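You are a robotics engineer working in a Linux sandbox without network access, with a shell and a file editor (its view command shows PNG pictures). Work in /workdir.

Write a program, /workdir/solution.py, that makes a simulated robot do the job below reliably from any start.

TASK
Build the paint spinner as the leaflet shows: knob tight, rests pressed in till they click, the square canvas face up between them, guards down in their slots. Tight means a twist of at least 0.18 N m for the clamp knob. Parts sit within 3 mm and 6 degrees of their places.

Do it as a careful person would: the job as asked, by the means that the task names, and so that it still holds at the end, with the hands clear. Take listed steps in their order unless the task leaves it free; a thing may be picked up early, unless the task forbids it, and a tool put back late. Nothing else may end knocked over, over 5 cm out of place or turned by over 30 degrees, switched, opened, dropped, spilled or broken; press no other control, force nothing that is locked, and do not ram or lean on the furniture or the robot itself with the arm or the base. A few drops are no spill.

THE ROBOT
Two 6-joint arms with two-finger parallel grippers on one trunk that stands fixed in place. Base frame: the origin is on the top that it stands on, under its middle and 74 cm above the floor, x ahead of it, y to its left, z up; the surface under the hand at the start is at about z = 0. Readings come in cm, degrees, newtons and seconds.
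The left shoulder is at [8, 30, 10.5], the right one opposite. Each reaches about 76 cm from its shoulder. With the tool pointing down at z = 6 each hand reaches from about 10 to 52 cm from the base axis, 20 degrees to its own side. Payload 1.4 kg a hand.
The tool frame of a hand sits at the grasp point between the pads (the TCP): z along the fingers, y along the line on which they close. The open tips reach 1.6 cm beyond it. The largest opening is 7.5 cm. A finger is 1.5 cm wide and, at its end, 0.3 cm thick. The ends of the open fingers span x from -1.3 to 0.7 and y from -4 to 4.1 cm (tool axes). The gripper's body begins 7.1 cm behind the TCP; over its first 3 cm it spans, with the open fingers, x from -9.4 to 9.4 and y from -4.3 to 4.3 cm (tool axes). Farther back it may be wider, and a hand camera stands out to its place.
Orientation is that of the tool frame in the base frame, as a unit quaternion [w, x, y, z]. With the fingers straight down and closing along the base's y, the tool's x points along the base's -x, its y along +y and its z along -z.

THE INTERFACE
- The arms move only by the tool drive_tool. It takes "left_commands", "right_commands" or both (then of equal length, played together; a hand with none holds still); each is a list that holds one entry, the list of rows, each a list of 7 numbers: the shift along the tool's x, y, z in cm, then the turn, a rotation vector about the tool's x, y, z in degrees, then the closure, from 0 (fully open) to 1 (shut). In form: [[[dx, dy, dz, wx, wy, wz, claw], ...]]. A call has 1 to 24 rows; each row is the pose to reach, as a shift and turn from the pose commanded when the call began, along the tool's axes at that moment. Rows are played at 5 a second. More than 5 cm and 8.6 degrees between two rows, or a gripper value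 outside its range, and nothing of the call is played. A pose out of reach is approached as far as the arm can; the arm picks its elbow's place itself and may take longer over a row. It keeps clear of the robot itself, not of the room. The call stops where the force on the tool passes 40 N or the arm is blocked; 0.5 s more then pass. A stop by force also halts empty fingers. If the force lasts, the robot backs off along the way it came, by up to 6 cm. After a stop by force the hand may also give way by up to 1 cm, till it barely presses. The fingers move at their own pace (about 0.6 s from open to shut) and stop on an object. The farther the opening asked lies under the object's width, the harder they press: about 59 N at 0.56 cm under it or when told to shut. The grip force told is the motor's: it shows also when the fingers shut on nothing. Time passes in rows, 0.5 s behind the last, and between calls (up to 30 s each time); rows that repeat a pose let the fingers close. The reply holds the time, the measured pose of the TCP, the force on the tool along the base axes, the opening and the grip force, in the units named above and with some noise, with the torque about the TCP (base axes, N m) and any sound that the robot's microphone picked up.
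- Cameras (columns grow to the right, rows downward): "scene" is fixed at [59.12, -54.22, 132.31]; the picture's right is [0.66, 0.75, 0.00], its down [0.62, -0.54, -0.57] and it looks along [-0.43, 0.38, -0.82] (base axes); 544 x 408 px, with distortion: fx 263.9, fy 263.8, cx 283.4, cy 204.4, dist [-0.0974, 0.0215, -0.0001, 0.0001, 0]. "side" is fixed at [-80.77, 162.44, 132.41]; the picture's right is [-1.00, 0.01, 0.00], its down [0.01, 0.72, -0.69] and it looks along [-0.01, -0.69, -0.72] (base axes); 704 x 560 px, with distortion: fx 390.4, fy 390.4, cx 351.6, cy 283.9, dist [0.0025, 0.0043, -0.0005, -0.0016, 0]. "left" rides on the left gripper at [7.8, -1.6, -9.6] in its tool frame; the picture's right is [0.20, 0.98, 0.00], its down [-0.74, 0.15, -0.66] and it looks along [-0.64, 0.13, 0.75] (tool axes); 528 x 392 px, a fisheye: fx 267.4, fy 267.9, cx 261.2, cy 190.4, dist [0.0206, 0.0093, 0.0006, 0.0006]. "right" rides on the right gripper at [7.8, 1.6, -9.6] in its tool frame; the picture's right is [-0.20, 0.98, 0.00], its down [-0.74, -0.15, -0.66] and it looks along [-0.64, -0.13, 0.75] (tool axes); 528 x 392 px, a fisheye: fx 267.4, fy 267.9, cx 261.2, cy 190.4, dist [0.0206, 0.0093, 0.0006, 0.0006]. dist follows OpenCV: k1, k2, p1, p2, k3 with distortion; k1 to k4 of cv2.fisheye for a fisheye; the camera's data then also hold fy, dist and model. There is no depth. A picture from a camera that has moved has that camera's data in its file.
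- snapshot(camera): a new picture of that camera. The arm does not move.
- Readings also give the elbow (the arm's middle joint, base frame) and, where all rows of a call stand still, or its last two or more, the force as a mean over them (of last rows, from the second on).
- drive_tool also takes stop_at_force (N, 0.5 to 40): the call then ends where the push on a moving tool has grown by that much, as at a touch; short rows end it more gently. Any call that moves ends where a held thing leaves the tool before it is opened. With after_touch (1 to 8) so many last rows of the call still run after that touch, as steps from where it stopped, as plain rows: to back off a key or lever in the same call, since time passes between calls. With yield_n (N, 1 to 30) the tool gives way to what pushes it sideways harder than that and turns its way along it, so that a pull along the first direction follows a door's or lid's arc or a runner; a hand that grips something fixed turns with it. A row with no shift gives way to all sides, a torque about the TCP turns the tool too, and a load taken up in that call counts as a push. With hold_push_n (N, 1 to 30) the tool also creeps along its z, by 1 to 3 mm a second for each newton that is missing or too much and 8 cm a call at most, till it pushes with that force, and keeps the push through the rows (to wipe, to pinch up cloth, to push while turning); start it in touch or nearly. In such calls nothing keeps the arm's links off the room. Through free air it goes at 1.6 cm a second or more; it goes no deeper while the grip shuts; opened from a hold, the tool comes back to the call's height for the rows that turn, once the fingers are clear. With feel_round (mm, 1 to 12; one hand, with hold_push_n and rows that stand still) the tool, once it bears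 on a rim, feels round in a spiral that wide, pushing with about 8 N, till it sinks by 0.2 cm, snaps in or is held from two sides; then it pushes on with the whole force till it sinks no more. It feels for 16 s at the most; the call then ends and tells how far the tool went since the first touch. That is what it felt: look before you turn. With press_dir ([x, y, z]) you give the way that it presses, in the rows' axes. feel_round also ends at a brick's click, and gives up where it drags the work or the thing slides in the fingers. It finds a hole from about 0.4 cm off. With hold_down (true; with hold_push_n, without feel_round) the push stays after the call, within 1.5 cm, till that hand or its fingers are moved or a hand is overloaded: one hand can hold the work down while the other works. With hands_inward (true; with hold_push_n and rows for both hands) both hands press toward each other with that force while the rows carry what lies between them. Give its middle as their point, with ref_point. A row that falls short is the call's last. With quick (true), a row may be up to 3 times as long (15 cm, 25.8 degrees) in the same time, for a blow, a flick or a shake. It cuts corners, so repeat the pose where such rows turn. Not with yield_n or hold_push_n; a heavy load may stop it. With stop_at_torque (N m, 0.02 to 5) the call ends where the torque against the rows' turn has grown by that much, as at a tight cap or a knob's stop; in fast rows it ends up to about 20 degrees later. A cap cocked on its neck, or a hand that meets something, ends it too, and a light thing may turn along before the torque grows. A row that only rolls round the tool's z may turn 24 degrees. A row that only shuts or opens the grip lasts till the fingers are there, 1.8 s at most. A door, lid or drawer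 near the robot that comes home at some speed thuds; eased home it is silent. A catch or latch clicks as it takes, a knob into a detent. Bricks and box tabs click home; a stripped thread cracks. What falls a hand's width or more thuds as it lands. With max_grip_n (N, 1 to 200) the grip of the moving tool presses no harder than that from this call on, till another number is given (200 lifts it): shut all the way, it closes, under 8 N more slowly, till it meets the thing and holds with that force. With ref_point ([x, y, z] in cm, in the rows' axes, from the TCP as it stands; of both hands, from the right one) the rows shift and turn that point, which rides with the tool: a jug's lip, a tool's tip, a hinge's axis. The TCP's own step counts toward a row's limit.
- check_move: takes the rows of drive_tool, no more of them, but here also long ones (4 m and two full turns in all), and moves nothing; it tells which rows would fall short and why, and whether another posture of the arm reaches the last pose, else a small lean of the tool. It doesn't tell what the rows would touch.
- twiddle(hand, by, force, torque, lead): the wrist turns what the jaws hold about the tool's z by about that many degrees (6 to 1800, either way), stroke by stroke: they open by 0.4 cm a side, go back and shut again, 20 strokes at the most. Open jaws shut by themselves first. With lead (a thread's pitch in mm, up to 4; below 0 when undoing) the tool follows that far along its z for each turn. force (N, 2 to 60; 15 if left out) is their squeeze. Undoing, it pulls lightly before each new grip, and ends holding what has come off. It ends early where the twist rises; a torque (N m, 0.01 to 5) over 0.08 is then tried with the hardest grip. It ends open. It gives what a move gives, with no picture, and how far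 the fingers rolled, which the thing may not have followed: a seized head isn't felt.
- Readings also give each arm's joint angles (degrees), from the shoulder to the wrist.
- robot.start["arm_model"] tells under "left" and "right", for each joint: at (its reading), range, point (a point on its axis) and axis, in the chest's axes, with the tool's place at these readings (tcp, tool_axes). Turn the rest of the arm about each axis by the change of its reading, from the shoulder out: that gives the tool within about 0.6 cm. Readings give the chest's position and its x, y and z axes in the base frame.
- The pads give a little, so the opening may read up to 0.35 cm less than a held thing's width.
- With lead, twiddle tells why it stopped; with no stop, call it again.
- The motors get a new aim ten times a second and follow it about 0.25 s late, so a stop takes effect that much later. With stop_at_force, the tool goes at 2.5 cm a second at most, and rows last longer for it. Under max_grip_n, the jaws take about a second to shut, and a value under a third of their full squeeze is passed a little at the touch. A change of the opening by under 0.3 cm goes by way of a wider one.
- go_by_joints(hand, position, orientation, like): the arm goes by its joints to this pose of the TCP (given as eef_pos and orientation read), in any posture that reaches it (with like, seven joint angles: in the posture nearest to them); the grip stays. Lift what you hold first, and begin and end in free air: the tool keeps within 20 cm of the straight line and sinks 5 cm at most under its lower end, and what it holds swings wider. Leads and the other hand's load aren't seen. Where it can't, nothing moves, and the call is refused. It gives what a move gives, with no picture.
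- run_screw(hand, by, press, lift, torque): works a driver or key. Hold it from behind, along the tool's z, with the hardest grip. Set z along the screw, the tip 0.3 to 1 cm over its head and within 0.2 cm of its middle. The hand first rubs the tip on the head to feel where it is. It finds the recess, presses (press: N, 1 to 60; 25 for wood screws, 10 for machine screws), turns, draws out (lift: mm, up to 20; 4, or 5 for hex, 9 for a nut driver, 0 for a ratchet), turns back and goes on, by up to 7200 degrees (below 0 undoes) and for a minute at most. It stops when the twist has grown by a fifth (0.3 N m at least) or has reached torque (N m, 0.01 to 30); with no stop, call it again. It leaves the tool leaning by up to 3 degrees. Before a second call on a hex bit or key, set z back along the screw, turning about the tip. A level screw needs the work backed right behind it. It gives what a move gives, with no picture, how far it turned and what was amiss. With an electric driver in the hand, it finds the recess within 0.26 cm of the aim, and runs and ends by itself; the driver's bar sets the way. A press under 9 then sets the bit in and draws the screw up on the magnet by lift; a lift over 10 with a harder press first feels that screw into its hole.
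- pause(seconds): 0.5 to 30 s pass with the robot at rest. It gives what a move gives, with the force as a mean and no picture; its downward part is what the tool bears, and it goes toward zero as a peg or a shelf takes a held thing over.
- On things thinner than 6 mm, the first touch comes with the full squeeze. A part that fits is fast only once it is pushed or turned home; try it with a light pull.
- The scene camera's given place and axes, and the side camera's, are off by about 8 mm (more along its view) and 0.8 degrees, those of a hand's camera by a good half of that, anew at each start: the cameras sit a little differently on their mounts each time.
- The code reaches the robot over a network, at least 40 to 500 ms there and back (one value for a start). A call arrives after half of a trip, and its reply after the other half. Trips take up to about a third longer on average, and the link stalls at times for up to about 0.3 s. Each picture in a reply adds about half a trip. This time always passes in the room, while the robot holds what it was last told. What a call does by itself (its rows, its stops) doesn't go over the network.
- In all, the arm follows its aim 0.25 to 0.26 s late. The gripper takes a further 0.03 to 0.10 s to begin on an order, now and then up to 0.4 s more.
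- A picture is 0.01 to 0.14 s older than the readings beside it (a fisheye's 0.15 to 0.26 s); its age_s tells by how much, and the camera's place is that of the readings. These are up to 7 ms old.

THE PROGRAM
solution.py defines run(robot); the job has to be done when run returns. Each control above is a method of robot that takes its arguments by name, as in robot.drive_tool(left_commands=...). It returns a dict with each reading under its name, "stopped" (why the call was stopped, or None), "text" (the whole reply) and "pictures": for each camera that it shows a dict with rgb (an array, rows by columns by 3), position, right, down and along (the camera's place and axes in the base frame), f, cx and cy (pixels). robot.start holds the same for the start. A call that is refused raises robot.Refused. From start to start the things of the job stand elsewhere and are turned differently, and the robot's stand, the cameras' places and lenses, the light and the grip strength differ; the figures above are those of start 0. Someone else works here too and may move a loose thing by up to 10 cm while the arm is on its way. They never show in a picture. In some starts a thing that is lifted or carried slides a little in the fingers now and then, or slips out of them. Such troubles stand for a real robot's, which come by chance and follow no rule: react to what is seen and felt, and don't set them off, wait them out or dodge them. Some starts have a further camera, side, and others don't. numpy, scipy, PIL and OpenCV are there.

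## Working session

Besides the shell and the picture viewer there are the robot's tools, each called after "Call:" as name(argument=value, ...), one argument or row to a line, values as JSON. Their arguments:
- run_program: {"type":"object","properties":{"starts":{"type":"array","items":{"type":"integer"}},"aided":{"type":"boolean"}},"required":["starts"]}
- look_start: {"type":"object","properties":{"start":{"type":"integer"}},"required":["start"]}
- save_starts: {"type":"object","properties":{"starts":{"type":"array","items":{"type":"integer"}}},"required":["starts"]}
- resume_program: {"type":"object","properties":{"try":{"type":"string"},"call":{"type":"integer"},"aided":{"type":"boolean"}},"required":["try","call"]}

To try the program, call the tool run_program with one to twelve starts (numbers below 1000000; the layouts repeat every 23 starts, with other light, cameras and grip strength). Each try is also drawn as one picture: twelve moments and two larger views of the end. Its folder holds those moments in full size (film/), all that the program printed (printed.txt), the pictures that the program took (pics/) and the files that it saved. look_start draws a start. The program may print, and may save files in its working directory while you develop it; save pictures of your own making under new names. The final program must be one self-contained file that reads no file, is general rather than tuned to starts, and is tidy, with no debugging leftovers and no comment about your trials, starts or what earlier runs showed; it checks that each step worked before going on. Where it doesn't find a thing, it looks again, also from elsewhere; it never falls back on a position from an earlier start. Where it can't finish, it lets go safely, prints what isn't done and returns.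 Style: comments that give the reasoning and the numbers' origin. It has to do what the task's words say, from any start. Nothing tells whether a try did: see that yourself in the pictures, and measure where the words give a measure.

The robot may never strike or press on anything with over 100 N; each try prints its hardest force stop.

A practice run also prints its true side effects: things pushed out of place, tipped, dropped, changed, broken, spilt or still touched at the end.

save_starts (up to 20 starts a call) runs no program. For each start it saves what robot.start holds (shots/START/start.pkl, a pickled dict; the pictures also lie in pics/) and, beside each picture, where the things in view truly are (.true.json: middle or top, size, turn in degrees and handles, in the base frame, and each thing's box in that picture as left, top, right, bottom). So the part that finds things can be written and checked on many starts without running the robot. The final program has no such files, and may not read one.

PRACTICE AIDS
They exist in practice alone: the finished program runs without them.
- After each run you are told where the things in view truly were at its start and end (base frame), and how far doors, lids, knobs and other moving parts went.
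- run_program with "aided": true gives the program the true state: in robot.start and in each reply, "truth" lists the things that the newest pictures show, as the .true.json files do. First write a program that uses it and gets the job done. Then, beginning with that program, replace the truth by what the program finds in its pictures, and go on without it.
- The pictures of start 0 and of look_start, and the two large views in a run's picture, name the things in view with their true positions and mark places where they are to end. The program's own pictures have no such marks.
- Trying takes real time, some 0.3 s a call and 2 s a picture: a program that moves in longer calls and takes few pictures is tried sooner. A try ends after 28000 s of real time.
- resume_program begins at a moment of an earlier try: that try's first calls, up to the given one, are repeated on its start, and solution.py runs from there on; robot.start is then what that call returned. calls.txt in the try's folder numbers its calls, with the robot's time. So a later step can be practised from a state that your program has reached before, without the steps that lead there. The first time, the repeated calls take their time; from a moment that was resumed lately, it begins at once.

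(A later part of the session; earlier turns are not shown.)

```bash
cd /workdir && cat dev/src/60_hands.py
```

```text
# ---------------------------------------------------------------- handling

# The last 2.8 cm of a finger's gripping face, as points (x, z) of the tool frame.
PAD = grid(np.arange(-3, 0.56, 0.05), np.arange(-1.2, 1.61, 0.05))
PAD = PAD[PAD[:, 0] > -0.72 - 0.89 * (1.4 - PAD[:, 1]).clip(0)]
# How far the fingers reach down a part's sides: to 1.5 mm and more above its underside.
BITE = {BEARING: 0.66, SPACER: 1.1, HUB: 1.9, BLACK_ARM: 0.95, ORANGE_ARM: 0.95, KNOB: 1.4, REST: 1.25, GUARD: 2.6}
# From how far the hand comes in, and goes out, along its fingers.
APPROACH = {CANVAS: 4.6, GUARD: 4.0}
# The height of the point that meets the pin or the hole first.
MOUTH = {ORANGE_ARM: 0.6, REST: -0.9}


def symmetries(kind):
    return turn(2, np.arange(0, 360, 15 if kind.is_round else 360 / kind.turns))


def side_grasps(kind, leans=range(-84, 91, 6)):
    """Tool poses that grip a part across its y axis, and what speaks against each. The tool may
    lean about that axis, since the wrist's stop rules out an upright tool far from the shoulder."""
    options = []
    # An arm is held beside its notch, where the other arm is to lie, best with the notch in view.
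    places = {0: 0} if kind.is_round else {3: 0, 4.5: 0.4, 6.2: 1, 7.5: 2, -3.4: 1.5, -5.5: 2, -7.4: 3}
    if kind is GUARD:
        places = {x: (x / 7) ** 2 for x in np.arange(-9.6, 9.7, 1.6)}
    # The less the tool leans, the more steeply its camera looks on a rest, and the better it tells its place.
    best_lean, leeway = {REST: (-6, 22), GUARD: (6, 45)}.get(kind, (6, 22))
    for lean in leans:
        tool = hand_down(0, lean)
        pad = PAD @ tool[:3, [0, 2]].T
        low = pad[:, 2].min()
        offset = [-pad[pad[:, 2] < low + BITE[kind], 0].mean(), 0, kind.size[2] - BITE[kind] - low]
        if kind.is_round and not -36 <= lean <= 48:
            offset = kind.middle - place(tool, [-0.15, 0, 1.6 - 0.22 * kind.size[0]])
        options += [(shift([x, 0, 0]) @ shift(offset) @ tool, cost + ((lean - best_lean) / leeway) ** 2)
                    for x, cost in places.items()]
    tools, costs = map(np.array, zip(*options))
    return kind.size[1], tools, tools, tools, costs


def face_grasps(kind):
    """A disc that stands on its rim may also be gripped by its two faces."""
    around, side = grid(range(0, 360, 15), [-90, 90]).T
    tools = shift(kind.middle) @ turn(2, around) @ turn(0, side) @ shift([0.15, 0, -1.1])
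    return kind.size[2], tools, tools, tools, np.zeros(len(tools))


def all_grasps(thing, by_faces):
    """The width gripped, the tool's poses before the grip, in it and after it, and the costs."""
    if thing.kind is CANVAS:
        return canvas_grasps()
    if by_faces:
        return face_grasps(thing.kind)
    return side_grasps(thing.kind, range(-180, 180, 10)) if tilt(thing.pose) > 60 else side_grasps(thing.kind)


def canvas_grasps():
    """The canvas is wider than the hand opens, so it is gripped by its thickness, beside the middle
    of an edge, where a rest will be. Near the bench the hand has to dip; the canvas then tips by as
    much when the fingers shut. Where it has to dip over the rests too, the far edge is set down first."""
    options = []
    for side, (along, slant), roll, dip, last_dip in itertools.product(
            (-1, 1), [(4, -15), (4, 0), (4.2, 15), (4.6, 30), (5.1, 45)], (-90, 90), range(4, 25, 4), (0, 2.5, 5, 8)):
        at = upright([-5.1, side * along, 0.9], -side * slant)
        taking, holding, leaving = (at @ hand_down(0, 90 - d) @ turn(2, roll) @ shift([0.6, 0, -0.3]) for d in (dip, 0, last_dip))
        rests = place(leaving @ inverse(holding) @ symmetries(CANVAS), [6.35, 0, 0])
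        options.append((taking, holding, shift(-rests[:, 2].min() * UP) @ leaving, (dip / 12) ** 2 + (last_dip / 4) ** 2))
    return CANVAS.size[2], *map(np.array, zip(*options))


class Seat:
    """Where a part may end: `places` in the frame of the bench under its `carrier` (a built-in thing, or else
    the base), what speaks against each, and the `depth` that it slides down from where it first meets it."""

    def __init__(self, bench, carrier, places, depth, costs=0.0, is_final=True):
        self.bench, self.carrier, self.places, self.depth = bench, carrier, places.reshape(-1, 4, 4), depth
        self.costs, self.is_final = np.zeros(len(self.places)) + costs, is_final

    @property
    def frame(self):
        return flattened(self.carrier.pose) if self.carrier else self.bench.base


class Hold:
    """How a part is to be taken and where to, and then how it sits in the hand. `taking`, `holding` and
    `leaving` are the tool's poses relative to the part before the grip, in it and after it."""

    def __init__(self, arm, thing, source, grasp, opening, way_out, seat, spot, cost):
        self.arm, self.thing, self.kind, self.source = arm, thing, thing.kind, source
        self.width, self.taking, self.holding, self.leaving = grasp
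        self.opening, self.way_out, self.seat, self.spot, self.cost = opening, way_out, seat, spot, cost
        self.in_tool = inverse(self.holding)
        self.in_camera = inverse(arm.mount()) @ self.in_tool
        self.mouth, self.misses = MOUTH.get(self.kind, 0) * UP, -1

    @property
    def pose(self):
        return self.arm.tool() @ self.in_tool

    @property
    def solid(self):
        return Solid(self.pose @ shift(self.kind.middle), self.kind.size / 2 + 0.1)

    @property
    def goal(self):
        """The part's pose when the fingers are to open."""
        return self.seat.frame @ self.spot @ self.leaving @ inverse(self.holding)

    @property
    def height(self):
        return place(self.pose, self.mouth)[2] - place(self.goal, self.mouth)[2]

    def tool_at(self, height):
        return shift(height * UP) @ self.goal @ inverse(self.in_tool)


class Hands(Bench):
    """Takes parts up, carries them and brings them over their places."""

    def strain(self, arm, tools, opening, ignore=()):
        """What speaks against each series of tool poses: joints near their stops, things near the
        hand. At a series' first pose the fingertips may just touch the ground."""
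        q = arm.joints_for(tools)
        # A straight arm has no reach to spare for corrections, so the elbow's stop is taken to be at 25 degrees.
        room = np.minimum(room_in_joints(q), np.nan_to_num(q[..., 2] - 25)).min(-1)
        costs, good = np.full(room.shape, np.inf), np.flatnonzero(room > 2)
        for first in range(0, len(good), 200):
            some = good[first:first + 200]
            gaps = arm.clearance(q.reshape(room.size, -1, 6)[some], opening, NO_LOAD, ["clutter", *ignore],
                                 None if arm.other.is_busy else arm.other.parked)
            at_first, later = gaps[:, 0], gaps[:, 1:].min(1)
            costs.flat[some] = np.where(np.minimum(at_first + 0.15, later) > 0.05,
                                        3 * ramp(later, 0.7, 0) ** 2 + 4 * ramp(at_first, 0.05, -0.1), np.inf)
        return costs + 2 * ramp(room, 9, 2) ** 2 + (np.nan_to_num(q[..., 0, 4:] / [80, 200]) ** 2).sum(-1)

    def gap_at(self, points, thing, *ignore):
        """How far points are from all but one thing."""
        return np.min([solid.distance(points) for name, solid in self.solids.items()
                       if not name.startswith((thing.name, "clutter", *ignore))], 0)

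    def way_out(self, thing):
        """The shift that frees a part: straight up, or aslant from under an overhang."""
        if thing.kind is GUARD:
            return (POST_TOP if thing.is_built_in else 5) * UP
        balls, lift = thing.kind.balls(), 3.0
        ways = np.array([UP] + [hand_down(0, 180 - slant, yaw)[:3, 2] for slant, yaw in grid([30, 55], range(0, 360, 30))])
        points = place(thing.pose, balls[:, :3]) + ways[:, None, None] * lift * np.array([0.55, 0.8, 1])[:, None, None]
        gaps = (self.gap_at(points, thing, "stand") - balls[:, 3]).min((1, 2))
        return lift * ways[0 if gaps[0] > 0.35 else gaps.argmax()]

    def plan_hold(self, thing, seat, arms=None, by_faces=False):
        """The best way to take a thing so that the same hand can lower it into its seat, or None."""
        kind, best, back = thing.kind, None, shift(-APPROACH.get(thing.kind, 3.0) / 2 * UP)
        width, taking, holding, leaving, costs = all_grasps(thing, by_faces)
        sources, way_out = thing.pose @ symmetries(kind), self.way_out(thing)
        if kind.reversible and tilt(thing.pose) > 60:
            sources = np.vstack([sources, kind.turned_over(sources)])
        for arm in arms or (self.right, self.left):
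            at = seat.frame @ seat.places[:, None] @ leaving
            series = [at, shift(0.6 * UP) @ at, at @ back @ back, shift((seat.depth + 2.5) * UP) @ at]
            placing = self.strain(arm, np.stack(series, 2), width + 1, [thing.name]) + seat.costs[:, None]
            # The right hand does the work where it can, so that the left one is free to watch.
            later = placing.min(0) + (costs if seat.is_final else 0.15 * costs.clip(max=12)) + (arm is self.left and kind is not GUARD)
            usable = np.flatnonzero(later < min(later.min() + 9, best.cost if best else np.inf))
            for spare, cost in ((2.2, 0), (1.1, 0.6), (0.6, 2)) if len(usable) else ():
                if best and best.cost < later.min() + cost:
                    break
                at = sources[:, None] @ taking[usable]
                series = [at, shift(0.6 * UP * (kind is not CANVAS)) @ at, at @ back, at @ back @ back]
                total = self.strain(arm, np.stack(series, 2), width + spare) + later[usable] + cost
                for tool in thing.bad_grasps:
                    total += 2.5 * ramp(norm((at - tool)[..., :3, :3]).max(-1), 0.7, 0.2)
                top, eyes = place(thing.pose, 2 * kind.middle), (at @ arm.mount())[..., :3, 3]
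                total += 2 * np.any([solid.hides(top, eyes) for solid in self.screens(thing.name)], 0)
                good = np.isfinite(total)
                # A finger's side may brush a neighbour, but its tip must not come down on one.
                tips = place(at[good], grid([-0.7, 0.55], np.array([-1, 1]) * (width + spare + 0.7) / 2, [1.5]))
                total[good] += 12 * ramp(self.gap_at(tips + 0.6 * UP, thing).min(-1), 0.65, 0.1) ** 2
                lifted = shift(np.outer([0, 0.2, 0.6, 1], way_out)) @ at[good][:, None]
                total[good] += 0.5 * self.strain(arm, lifted, width - 0.3, [thing.name])
                i, j = np.unravel_index(total.argmin(), total.shape)
                if total[i, j] < (best.cost if best else np.inf):
                    k = usable[j]
                    best = Hold(arm, thing, sources[i], (width, taking[k], holding[k], leaving[k]), width + spare, way_out,
                                seat, seat.places[placing[:, k].argmin()], total[i, j])
        return best

    def sight_loose(self, hold, reach):
        """Where the part lies as this hand's camera sees it, which cancels the errors of the hand's pose.
        One that something hides is taken to lie where it was last seen."""
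        kind, view, screens = close_up(hold.kind), hold.arm.look(), self.screens(hold.thing.name)
        traced = trace(kind, hold.source, view, 1, screens)
        if traced is None or traced[-1] < 0.25 * kind.is_round:
            return
        slant = 0.02 if tilt(hold.source) < 5 else 2
        spread = [0.5, 0.5, 0.15 if slant < 1 else 0.5, slant + (kind is GUARD_FACE), slant, 0.01 if kind.is_round else 3]
        starts = around(hold.source, reach)
        # Once the fingers are round a guard, its end is too near the camera to tell where it is lengthwise.
        if kind is GUARD_FACE and reach > 0.4:
            starts = np.vstack([starts, along(hold.source, 0.6, 3)])
        pose, score = best_of(kind, starts, [view], spread, screens, 0.62 if kind is GUARD_FACE else 0.8)
        # One picture tells little of the distance, so the part is slid along the line of sight to its known height.
        sight = place(pose, kind.middle) - view.eye
        if slant > 1:
            pose = shift(sight * (place(hold.source, kind.middle) - view.eye - sight)[2] / sight[2]) @ pose
        note('sight', kind.name, score, pose[:3, 3] - hold.source[:3, 3])
        if score < (0.36 if kind is HUB_BODY else 0.28):
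            raise Lost(f"the {kind.name} is no longer where it was")
        hold.source = pose

    def reach_for(self, hold):
        """Brings the fingers round a part, steering by the hand's own camera."""
        arm, kind = hold.arm, hold.kind
        tool = hold.source @ hold.taking
        arm.travel(arm.joints_for(tool @ shift(-APPROACH.get(kind, 3.0) * UP)), hold.opening, 3, [arm.joints_for(tool)])
        self.sight_loose(hold, 0.5)
        for _ in range(3):
            tool = hold.source @ hold.taking
            if arm.straight(tool, 0.7, 3, stop_at_force=22):
                raise Trouble(f"the fingers meet something beside the {kind.name}")
            arm.settle(tool, UP)
            self.sight_loose(hold, 0.25)
            miss = place(inverse(hold.source) @ arm.tool(), UP) - place(hold.taking, UP)
            if norm(miss * [0.4 if kind is GUARD else 1, 1, 1]) < 0.25:
                break

    def drag(self, hold):
        """Presses the corner of the shut fingertips on a part and draws it along."""
        arm = hold.arm
        for way in (0 * UP, hold.way_out):
            arm.straight(shift(way) @ arm.tool(arm.aim), 0.4, 2, hold_push_n=4, press_dir=arm.down)
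            note('drag', sense(arm), arm.tool()[:3, 3], [t['centre'] for t in REC.last_truth if t['name'] == TN[hold.kind.name]])
        self.put(hold.thing, shift(hold.way_out) @ hold.source)
        arm.retreat(0, 3)

    def take(self, hold):
        arm, kind = hold.arm, hold.kind
        found = inverse(hold.source) @ arm.tool()
        if kind is CANVAS:
            arm.straight(shift(-8 * hold.taking[2, 2] * UP) @ arm.tool(arm.aim), 0.4, 2, 0, max_grip_n=10)
        if abs(arm.grip(0, 50) - hold.width + 0.1) > 0.4:
            raise Lost(f"the fingers shut to {arm.width} cm on the {kind.name}")
        # The pads centre the part and square it between them; along them it stays as it was found.
        off = untwist(inverse(hold.taking) @ found) * [1, 0, 1, 0, 1, 0]
        hold.in_tool = inverse(hold.holding @ twist(off))
        hold.in_camera = inverse(arm.mount()) @ hold.in_tool
        note('gripped', arm.width, off)
        self.put(hold.thing, None)
        hold.thing.is_built_in = False
        balls = kind.balls()
        arm.load = np.c_[place(hold.in_tool, balls[:, :3]), balls[:, 3]]
        arm.straight(shift(hold.way_out) @ arm.tool(arm.aim), 0.8, 1)
        self.check_grip(hold)

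    @staticmethod
    def check_grip(hold):
        if abs(hold.arm.width - hold.width + 0.1) > min(0.4, hold.width / 2):
            raise Lost(f"the {hold.kind.name} has slipped from the fingers")

    def look_at_base(self, arm, screens=()):
        """A picture from this hand and one from the other."""
        return [self.anchored(each.look(), screens) for each in (arm, arm.other)]

    def anchored(self, view, screens=()):
        """Sets a picture's camera pose right by the marks on the tray or, where they are hidden, by the posts."""
        sighting = sight_base(view, self.base)
        if not sighting:
            guess = guess_base(view)
            sighting = guess is not None and sight_base(view, flattened(guess), (1, 0.5), 7)
        if sighting:
            seen, doubt, is_firm = view.pose @ sighting.seen, 0.04, sighting.marks >= 7
        else:
            screens = [*screens, *self.screens(("post", "rim")), view.arm.other]
            shown = (trace(POSTS, self.base, view, 1, screens) or [0])[-1]
            seen, score = best_of(POSTS, around(self.base, 0.8), [view], [0.25, 0.25, 0.15, 0.2, 0.2, 0.4], screens,
                                  0.55 if shown > 0.3 else -1)
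            doubt, is_firm = 0.08, shown > 0.4 and score > 0.6
            note('anchor posts', view.arm.hand, shown, score)
            if shown < 0.08 or score < 0.5:
                view.doubt = 0.22
                return view
        off = place(seen, MARK_POINTS) - place(self.base, MARK_POINTS)
        note('anchor', view.arm.hand, sighting.marks if sighting else 0, off.mean(0))
        if norm(off[:, :2]).max() > 0.9 and is_firm:
            self.move_base(seen)
        view.pose, view.doubt = self.base @ inverse(seen) @ view.pose, doubt
        return view

    def post_watcher(self, hold, anew=False):
        """Puts the free hand where its camera sees the held part past the other hand, and from another side
        than that does or, `anew`, than it did itself. It should see the tray's marks or the posts as well."""
        arm, is_guard = hold.arm.other, hold.kind is GUARD
        points = place(shift(-UP) @ hold.pose, grid([-10.8, 10.8], [0], [-1, 1, 4, 8, 12]) if is_guard
                       else self.rng.permutation(hold.kind.balls())[:16, :3])
        middle, screens = points.mean(0), self.screens() + [hold.arm]
        q, cameras = self.camera_postures(arm, middle, 24, 50, width=1.1 if is_guard else 0.45)
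        q, cameras = np.vstack([arm.q, q]), np.vstack([[arm.tool() @ arm.mount()], cameras])
        sights = cameras[:, :3, 3] - middle
        merit = (2 * self.would_show(arm, cameras, points, screens).mean(1) - norm(sights) / 40
                 - np.abs(q - arm.q).max(1) / 600 - 2 * ramp(hold.arm.gap_to(*arm.balls(q)), 8, 3))
        sights = unit(sights)
        if is_guard:
            posts = place(hold.goal, grid([-13, -9.9, 9.9, 13], [-1.8, 1.8], [3, 6.4]))
            merit += (1.5 * ramp(np.abs(sights @ hold.goal[:3, 1]), 0.1, 0.45)
                      + 2 * self.would_show(arm, cameras, posts, screens).mean(1))
        else:
            marks = place(self.base, MARK_POINTS)
            sharp = ramp(self.sharpness(self.narrow_view[arm], cameras, marks), 2.5, 5)
            merit += (norm(np.cross(sights, unit((hold.arm.tool() @ hold.arm.mount())[:3, 3] - middle))) - 0.7 * sights[:, 2] ** 2
                      + 1.2 * (sharp * self.would_show(arm, cameras, marks, screens)).mean(1))
        merit[0] += 0.35
        merit -= anew * ramp(sights @ sights[0], 0.8, 1)
        if merit.argmax():
            arm.travel(q[merit.argmax()], 0.5, 3)

    def fit_built(self, thing, pose, views, screens, reach=0.45, may_tip=True):
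        """Fits a built-in part that may have shifted or turned a little from `pose`."""
        kind = close_up(thing.kind)
        screens = [*screens, *self.screens(kind.name), *(self.solids[other.name] for other in self.built(KNOB, REST)
                                                         if other is not thing)]
        spread = [0.25, 0.25, *([0.2, 1, 1] if may_tip else [0.04, 0.3, 0.3]), 0.01 if kind.is_round else 5]
        return best_of(kind, around(pose, reach), views, spread, screens, 0.55 if reach else -1)

    def sight_held(self, hold, views):
        """Measures how the part sits in the hand; views[0] is that hand's own."""
        kind, start = close_up(hold.kind), views[0].pose @ hold.in_camera
        screens = self.screens() + [hold.arm]
        if kind is GUARD_FACE:
            # A guard may have slid, or swung about the pads.
            pads = shift(place(inverse(hold.in_tool), 0 * UP))
            starts = along(start, 1.2, 3)[:, None] @ pads @ turn(1, [0, -7, 7]) @ inverse(pads)
            pose, score = best_of(kind, starts.reshape(-1, 4, 4), views, [0.7, 0.25, 0.4, 0.7, 4, 0.7], screens, 0.62)
        else:
            across = np.abs(hold.in_tool[1, :3])
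            spread = np.r_[0.25 - 0.12 * across, 1 + 3 * across] * [1, 1, 1, 1, 1, 0.01 if kind.is_round else 1]
            pose, score = fit_part(kind, start, views, spread, (8, 5, 3, 2, 1.5), screens)
        note('held', kind.name, score, untwist(inverse(start) @ pose), rel(self, pose), tell(hold.kind))
        hold.in_camera, hold.in_tool = inverse(views[0].pose) @ pose, inverse(hold.arm.tool()) @ pose
        return score

    def bring(self, hold, height):
        """Moves the held part through free air till its mouth is exactly over its place."""
        hold.arm.straight(hold.tool_at(height), 0.7, 3)
        hold.arm.settle(hold.tool_at(height), place(hold.in_tool, hold.mouth))

    def slide(self, hold, height, step=0.4, **options):
        """Takes the held part straight down or up."""
        arm = hold.arm
        tool = arm.tool(arm.aim)
        way = place(hold.goal, hold.mouth) + height * UP - place(tool @ hold.in_tool, hold.mouth)
        stopped = arm.straight(shift(way) @ tool, step, 2, **options)
        note('slide', height, rel(self, hold.pose), sense(arm), tell(hold.kind))
        return stopped

    def move_cross(self, move):
        """Notes that the cross has moved, with all that is on it."""
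        for thing in self.built(BLACK_ARM, ORANGE_ARM, KNOB, REST, CANVAS):
            self.put(thing, move @ thing.pose)

    def spin(self, angle):
        axis = shift(self.built(ORANGE_ARM)[0].pose[:3, 3])
        self.move_cross(axis @ turn(2, angle) @ inverse(axis))

    def sight_cross(self, views, screens=()):
        """Follows the cross, which spins at a touch. The arm laid last shows best. The one under it
        lies square to it but for 2 degrees of play."""
        arms = self.built(ORANGE_ARM, BLACK_ARM) * (not self.built(CANVAS))
        for upper in arms[:1]:
            best, best_score = upper.pose, 0.3
            for angle in sorted(range(-88, 89, 8), key=abs):
                pose, score = self.fit_built(upper, upper.pose @ turn(2, angle), views, screens, 0 if angle else 0.45, False)
                if score - abs(angle) / 600 > best_score and norm((pose - self.base)[:2, 3]) < 0.9:
                    best, best_score = pose, score
                if best_score > 0.7 or self.left.is_busy or self.right.is_busy:
                    break
            note('cross', best_score, rel(self, best), tell(upper.kind))
            self.move_cross(flattened(best) @ inverse(flattened(upper.pose)))
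        for lower in arms[1:]:
            square = min(arms[0].pose @ turn(2, [90, 270]), key=lambda pose: np.abs(pose - lower.pose).sum())
            pose, score = self.fit_built(lower, square, views, screens, 0, False)
            off = untwist(inverse(square) @ pose)
            note('lower', score, rel(self, pose), tell(lower.kind))
            is_likely = score > 0.3 and norm(off[:2]) < 0.4 and abs(off[5]) < 3.5
            self.put(lower, shift(ARM_Z * UP) @ flattened(pose if is_likely else square))
        for rest in self.built(REST):
            self.put(rest, min(self.holes(), key=lambda hole: norm(hole[2][:3, 3] - rest.middle))[2])

    def holes(self):
        """The four places for rests: the arm, the turn to its end, and the pose there with x pointing outward."""
        return [(thing, end, flattened(thing.pose) @ turn(2, end) @ shift([HOLE_AT, 0, KNOB_Z]))
                for thing in self.built(ORANGE_ARM, BLACK_ARM) for end in (0, 180)]

    def carry(self, hold):
        """Carries the part over its place and posts the other hand to watch."""
        arm = hold.arm
        arm.travel(arm.joints_for(hold.tool_at(hold.seat.depth + 2.5)), None, 2, [arm.joints_for(hold.tool_at(0))])
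        self.check_grip(hold)
        if hold.seat.is_final and not arm.other.is_busy:
            self.post_watcher(hold)

    def aim(self, hold):
        """Measures where the held part is, and the cross if it goes there. A hand that holds the cross
        sees little, so the other then goes by its own picture alone, which shows both."""
        is_alone = hold.arm.other.is_busy
        views = [hold.arm.look()] if is_alone else self.look_at_base(hold.arm, [hold.solid])
        self.sight_held(hold, views)
        if hold.seat.carrier and (is_alone or hold.height > hold.seat.depth + 1.3):
            self.sight_cross(views, [hold.arm, hold.solid])

    def hover(self, hold, gap=0.3):
        """Brings the part to `gap` over where it first meets its seat, measuring twice on the way. After
        two misses the measure is likely to be off again, so the part is aimed 2.5 mm to one side after another."""
        hold.misses += 1
        for height in (1.8 * gap, gap):
            self.aim(hold)
            hold.in_tool = hold.in_tool @ shift(place(turn(2, 120 * hold.misses), [0.25 * (hold.misses > 1), 0, 0]))
            self.bring(hold, hold.seat.depth + height)

    @staticmethod
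    def feel(hold, width=4):
        """Has a part that bears on a rim feel round for its way in. Returns whether it sank."""
        arm, before = hold.arm, hold.height
        arm.send(np.array([arm.command] * 2), hold_push_n=7, feel_round=width, press_dir=arm.down)
        note('felt', hold.height - before, sense(arm), tell(hold.kind))
        return hold.height < before - 0.3

    def insert(self, hold):
        """Lowers the part into its seat. It first goes 5.5 mm in, which makes about 8 N if it bears on the rim
        instead. Arm and fingers give by more than their readings tell, so cameras and force judge which it is."""
        depth = hold.seat.depth
        for _ in range(5):
            self.hover(hold)
            self.slide(hold, depth - 0.55)
            self.aim(hold)
            is_free = hold.height < depth - 0.3 and hold.arm.force[2] < 4.5
            for _ in range(3):
                if not (is_free or self.feel(hold) or hold.height < 0.25):
                    break
                self.slide(hold, -0.35, stop_at_force=12)
                if hold.height < 0.25:
                    return hold.arm.ease()
                is_free = False
            self.slide(hold, depth + 2, 0.7)
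            hold.arm.accept_position()
        raise Trouble(f"the {hold.kind.name} does not go into its place")

    def set_down(self, hold):
        self.slide(hold, -0.25, 0.6, stop_at_force=10)
        hold.arm.ease()

    def let_go(self, hold):
        arm, kind = hold.arm, hold.kind
        arm.grip(hold.width + 1.2)
        arm.load = NO_LOAD
        self.put(hold.thing, hold.seat.frame @ hold.spot)
        arm.retreat(APPROACH.get(kind, 3.0))

    def put_back(self, hold):
        """Returns a part that is in the hand to where it was taken from."""
        hold.seat = Seat(self, None, inverse(self.base) @ hold.source, hold.way_out[2] - 2.5, is_final=False)
        hold.spot, hold.leaving = hold.seat.places[0], hold.taking
        hold.arm.travel(hold.arm.joints_for(hold.tool_at(hold.way_out[2])), None, 2)
        self.bring(hold, hold.way_out[2] - 1)
        self.set_down(hold)
        self.let_go(hold)
```

```bash
cd /workdir && sed -n 72,245p dev/src/70_build.py
```

```text
            self.put(hold.thing, None)
            self.look_again(np.array([hold.source[:3, 3], last_held]))
        # A part may slip from a good grasp too, so that counts only half against it.
        for thing in self.things:
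            if thing.kind is hold.kind and norm(thing.pose[:3, 3] - hold.source[:3, 3]) < 1:
                thing.bad_grasps = hold.thing.bad_grasps + [hold.source @ hold.taking] * (1 if is_lost else 2)

    def confirm(self, hold):
        """A part counts as built in when the cameras find it in its place. If they don't at once, they look
        from elsewhere, and at last all round."""
        thing = hold.thing
        thing.is_built_in = True
        views = self.look_at_base(hold.arm)
        for _ in range(3):
            self.sight_cross(views, self.arms)
            home = thing.pose
            pose, score = self.fit_built(thing, home, views, self.arms)
            note('confirm', thing.name, score, rel(self, pose), tell(thing.kind))
            # The smaller a part, the less its outline tells of its tilt.
            if score > 0.25 and norm((pose - home)[:3, 3]) < 0.7 and tilt(pose) < 3 + 25 / thing.kind.size.max():
                return
            views = [self.anchored(view) for view in self.look_closely(thing, 2)]
        self.put(thing, None)
        self.look_again(np.array([thing.middle, hold.source[:3, 3]]))
        for found in self.loose(thing.kind):
            found.is_built_in = norm(found.middle - thing.middle) < 0.6

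    def plan_way(self, thing, seat):
        """A hold that brings a thing into its seat or, where there is none, one that makes way for that."""
        direct, drag = functools.partial(self.plan_hold, thing, seat), functools.partial(self.plan_drag, thing)
        move = functools.partial(self.plan_move, thing, seat.frame @ seat.places[seat.costs.argmin()])
        fair = (6 if thing.kind.is_round else 12) + 3 * thing.times_moved
        # How near to itself the robot goes is known to half a cm. Asking for too much only makes it stop short.
        for caution, plan, bearable in ((0.3, direct, fair), (-0.1, direct, fair), (0.3, move, fair + tilt(thing.pose) / 10),
                                        (0.3, drag, 9), (-0.2, drag, 12), (-0.5, direct, 99), (-0.5, move, 99), (-0.5, drag, 99)):
            self.left.caution = self.right.caution = caution
            hold = plan()
            if hold and hold.cost < bearable:
                thing.is_sure = plan is direct
                thing.times_moved += plan is not direct
                return hold
        raise Trouble(f"no hand can take the {thing.kind.name}")

    def room_for(self, thing, poses):
        """How far a thing would be from all others at each of these poses."""
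        balls = thing.kind.balls()
        return (self.gap_at(place(poses, balls[:, :3]), thing, "bench", "tray") - balls[:, 3]).min(-1)

    def plan_move(self, thing, like):
        """A hold that lays a thing on a free spot where it can be taken anew: an arm before the robot and turned
        `like` a given pose, a round part in the tray. The bench stops the hand from turning a part that lies on its
        side by more than 70 degrees, but let go at a slant of up to 30 it rights itself. Or else it is left lying,
        with its top toward the robot."""
        if thing.kind.is_round:
            slants = [slant for slant in (-110, -90, -30, -20, 0, 20, 30, 90, 110) if abs(slant) < tilt(thing.pose) + 12]
            spots = np.vstack([place(self.base, grid([-5, 5], [-5, 5], [TRAY_Z])), grid([22], [-12, -4, 4, 12], [0])])
            spot, yaw, slant = grid(range(len(spots)), range(0, 360, 30), slants).astype(int).T
            places = thing.kind.resting(spots[spot], yaw, slant)
            costs = np.abs(slant) / 18 + 1.5 * places[:, 0, 2] * (np.abs(slant) > 45) + (spot > 3)
        else:
            x, y, yaw = grid([17, 21, 25], range(-24, 13, 6), range(0, 360, 30)).T
            places = upright(np.c_[x, y, 0 * x], yaw)
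            costs = np.abs(wrap(yaw - heading(like[:3, 0]), 180)) / 20
        gaps = self.room_for(thing, places)
        seat = Seat(self, None, inverse(self.base) @ places[gaps > 1.4], 1, (costs + 3 * ramp(gaps, 4, 1.4))[gaps > 1.4], False)
        if len(seat.places):
            return self.plan_hold(thing, seat) or not thing.kind.pins and self.plan_hold(thing, seat, by_faces=True)

    def plan_drag(self, thing):
        """A hold without a seat, for a part that the fingers cannot get round: it is to be drawn 6 cm away from its
        neighbours and the robot's feet. One that lies on its side would roll, unless that is along its axis."""
        ways, draw = place(turn(2, np.arange(0, 360, 15)), [6, 0, 0]), self.rng.uniform
        gaps = self.room_for(thing, shift(ways * np.linspace(0.2, 1, 5)[:, None, None]) @ thing.pose)
        feet = cdist(thing.middle + ways, [arm.foot for arm in self.arms]).min(1)
        way = ways[(gaps.clip(max=2.5).mean(0) + 2 * gaps.min(0).clip(max=0.5) + feet.clip(max=14)
                    + 0.4 * np.abs(ways @ thing.pose[:3, 2])).argmax()]
        above = thing.middle + np.outer(np.arange(0, 5, 0.05), UP)
        tip = above[self.solids[thing.name].distance(above) < 0.4][-1]
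        if tilt(thing.pose) < 55:
            tip = place(thing.pose, 2 * thing.kind.middle) + 0.3 * UP
        # Flat tips slide off. With the hand leant, their front corner is lowest and hooks into the part's bore.
        yaws = draw(-180, 180, 3000)
        tools = shift(tip) @ hand_down(yaws, draw(12, 60, 3000), yaws + draw(-50, 50, 3000)) @ shift([-0.45, 0, -1.55])
        series = np.stack([tools, tools @ shift(-3 * UP), *(shift(step) @ tools for step in (0 * UP, way / 2, way, way + 3 * UP))], 1)
        costs = np.array([self.strain(arm, series, 0.1, [thing.name]) + 16 * (1 + tools[:, 2, :3] @ unit(np.array([1, 0, 2])))
                          for arm in self.arms])
        i, j = np.unravel_index(costs.argmin(), costs.shape)
        return Hold(self.arms[i], thing, thing.pose, [0] + [inverse(thing.pose) @ tools[j]] * 3, 0.1, way, None, None, costs[i, j])

    # Bearings, spacer, hub and arms

    def plan_round(self, kind, z, top):
        return self.plan_way(self.find(kind), Seat(self, None, shift(z * UP) @ symmetries(kind), top - z))

    def plan_black_arm(self):
        """It may lie at any turn, so one is chosen at which the orange arm is easy to lay across it."""
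        black, orange = self.find(BLACK_ARM), self.find(ORANGE_ARM)
        places = upright(ARM_Z * UP, np.arange(0, 360, 15))
        holds = [self.plan_hold(orange, Seat(self, None, spot @ turn(2, [90, 270]), 2)) for spot in places[:12]]
        costs = [hold.cost if hold else 8 for hold in holds]
        return self.plan_way(black, Seat(self, None, places, STUD_TOP - ARM_Z, costs * 2))

    def plan_orange_arm(self):
        seat = Seat(self, self.built(BLACK_ARM)[0], upright(ARM_Z * UP, [90, 270]), STUD_TOP - ARM_Z - MOUTH[ORANGE_ARM])
        return self.plan_way(self.find(ORANGE_ARM), seat)

    # The knob

    @staticmethod
    def can_turn_knob(arm, q):
        is_free = room_in_joints(q) > 3
        if is_free.any():
            is_free[is_free] = arm.clearance(q[is_free], 4.4, NO_LOAD, ("hub", "black", "orange", "knob", "other arm")) > 0.7
        return is_free

    def knob_stroke(self, arm, knob, holdings):
        """The longest clockwise turn of the knob that the arm can make with any of these grips, as tool poses."""
        tools = knob @ turn(2, np.arange(355, -180, -5))[None] @ holdings[:, None]
        q = arm.joints_for(tools)
        is_free = self.can_turn_knob(arm, q)
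        strokes = [(i, first, min(first + 34, run.stop)) for i, row in enumerate(is_free)
                   for (run,) in ndimage.find_objects(ndimage.label(row)[0]) for first in range(run.start, run.stop)]
        i, first, last = max(strokes, key=lambda s: s[2] - s[1] - np.ptp(q[s[0], s[1]:s[2], :5], axis=0).sum() / 40
                             - np.abs(q[s[0], s[1]:s[2], 5]).max() / 40)
        return tools[i, first:last]

    def block_cross(self, arm, sweep):
        """The hub spins freely, so the free hand's shut fingers go down between two arms of the cross.
        It leans far out, to stay clear of the other arm in all the postures of `sweep`."""
        draw, count = self.rng.uniform, 4000
        around = draw(-180, 180, count)
        tips = place(self.base @ turn(2, around), [7, 0, ARM_Z + 0.45])
        inward = heading(self.base[:3, 3] - tips)
        tools = shift(tips) @ hand_down(draw(-180, 180, count), draw(30, 75, count), inward + draw(-50, 50, count)) @ shift(-0.7 * UP)
        series = np.stack([tools, tools @ shift(-2 * UP), tools @ shift(-5 * UP)], 1)
        q = arm.joints_for(series)
        good = np.flatnonzero(room_in_joints(q).min(1) > 3)[:400]
        gaps = arm.clearance(q[good], 0.1, ignore=["other arm"]).min(1)
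        good, gaps = good[gaps > 0.6], gaps[gaps > 0.6]
        if not len(good):
            raise Trouble("the free hand cannot reach the cross")
        own, own_radii = arm.balls(q[good][:, ::2], 0.1)
        apart = np.min([arm.other.gap_to(own, own_radii, posture) for posture in sweep], (0, 2))
        best = (np.minimum(gaps, 1.5) + np.minimum(apart, 3) - np.abs(q[good, 0] - arm.q).max(1) / 300).argmax()
        note('block', len(good), gaps[best], apart[best], q[good[best], 0])
        arm.travel(q[good[best], 2], 0.1, 2)
        arm.is_busy = True
        arm.straight(tools[good[best]], 1.2, 2)
        arm.settle(tools[good[best]], UP)

    def free_helper(self):
        """The hand that has kept the cross still lets go of it."""
        for arm in self.arms:
            if arm.is_busy:
                arm.is_busy = False
                if arm.width > 1:
                    arm.ease()
                    arm.grip(4.2)
                arm.retreat(4.5)

    def screw_on(self, hold):
        """Runs the knob down its 6.4 turns, stroke by stroke, and then twists it tight. Until it clamps the arms,
        only the friction of a 12 N push (8 mm too deep) keeps the hub from turning along."""
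        self.insert(hold)
        arm, knob = hold.arm, upright(hold.pose[:3, 3])
        first = knob @ turn(2, -np.arange(0, 170, 5)) @ inverse(knob) @ arm.tool(arm.aim)
        first = first[:max(2, np.minimum.accumulate(self.can_turn_knob(arm, arm.joints_for(first))).sum())]
        stroke = self.knob_stroke(arm, knob, side_grasps(KNOB, range(-12, 37, 6))[1])
        note('stroke', len(first), len(stroke), stroke[0][:3, 2], arm.joints_for(stroke[[0, -1]]))
        sweep = arm.joints_for(np.vstack([first[::3], stroke[::3], stroke[-1:]]))
        self.block_cross(arm.other, sweep)
        arm.load, turned, overdue, is_down = NO_LOAD, 0, 3200, False
        while turned < 7000:
            if turned > overdue and not arm.reply["stopped"]:
```

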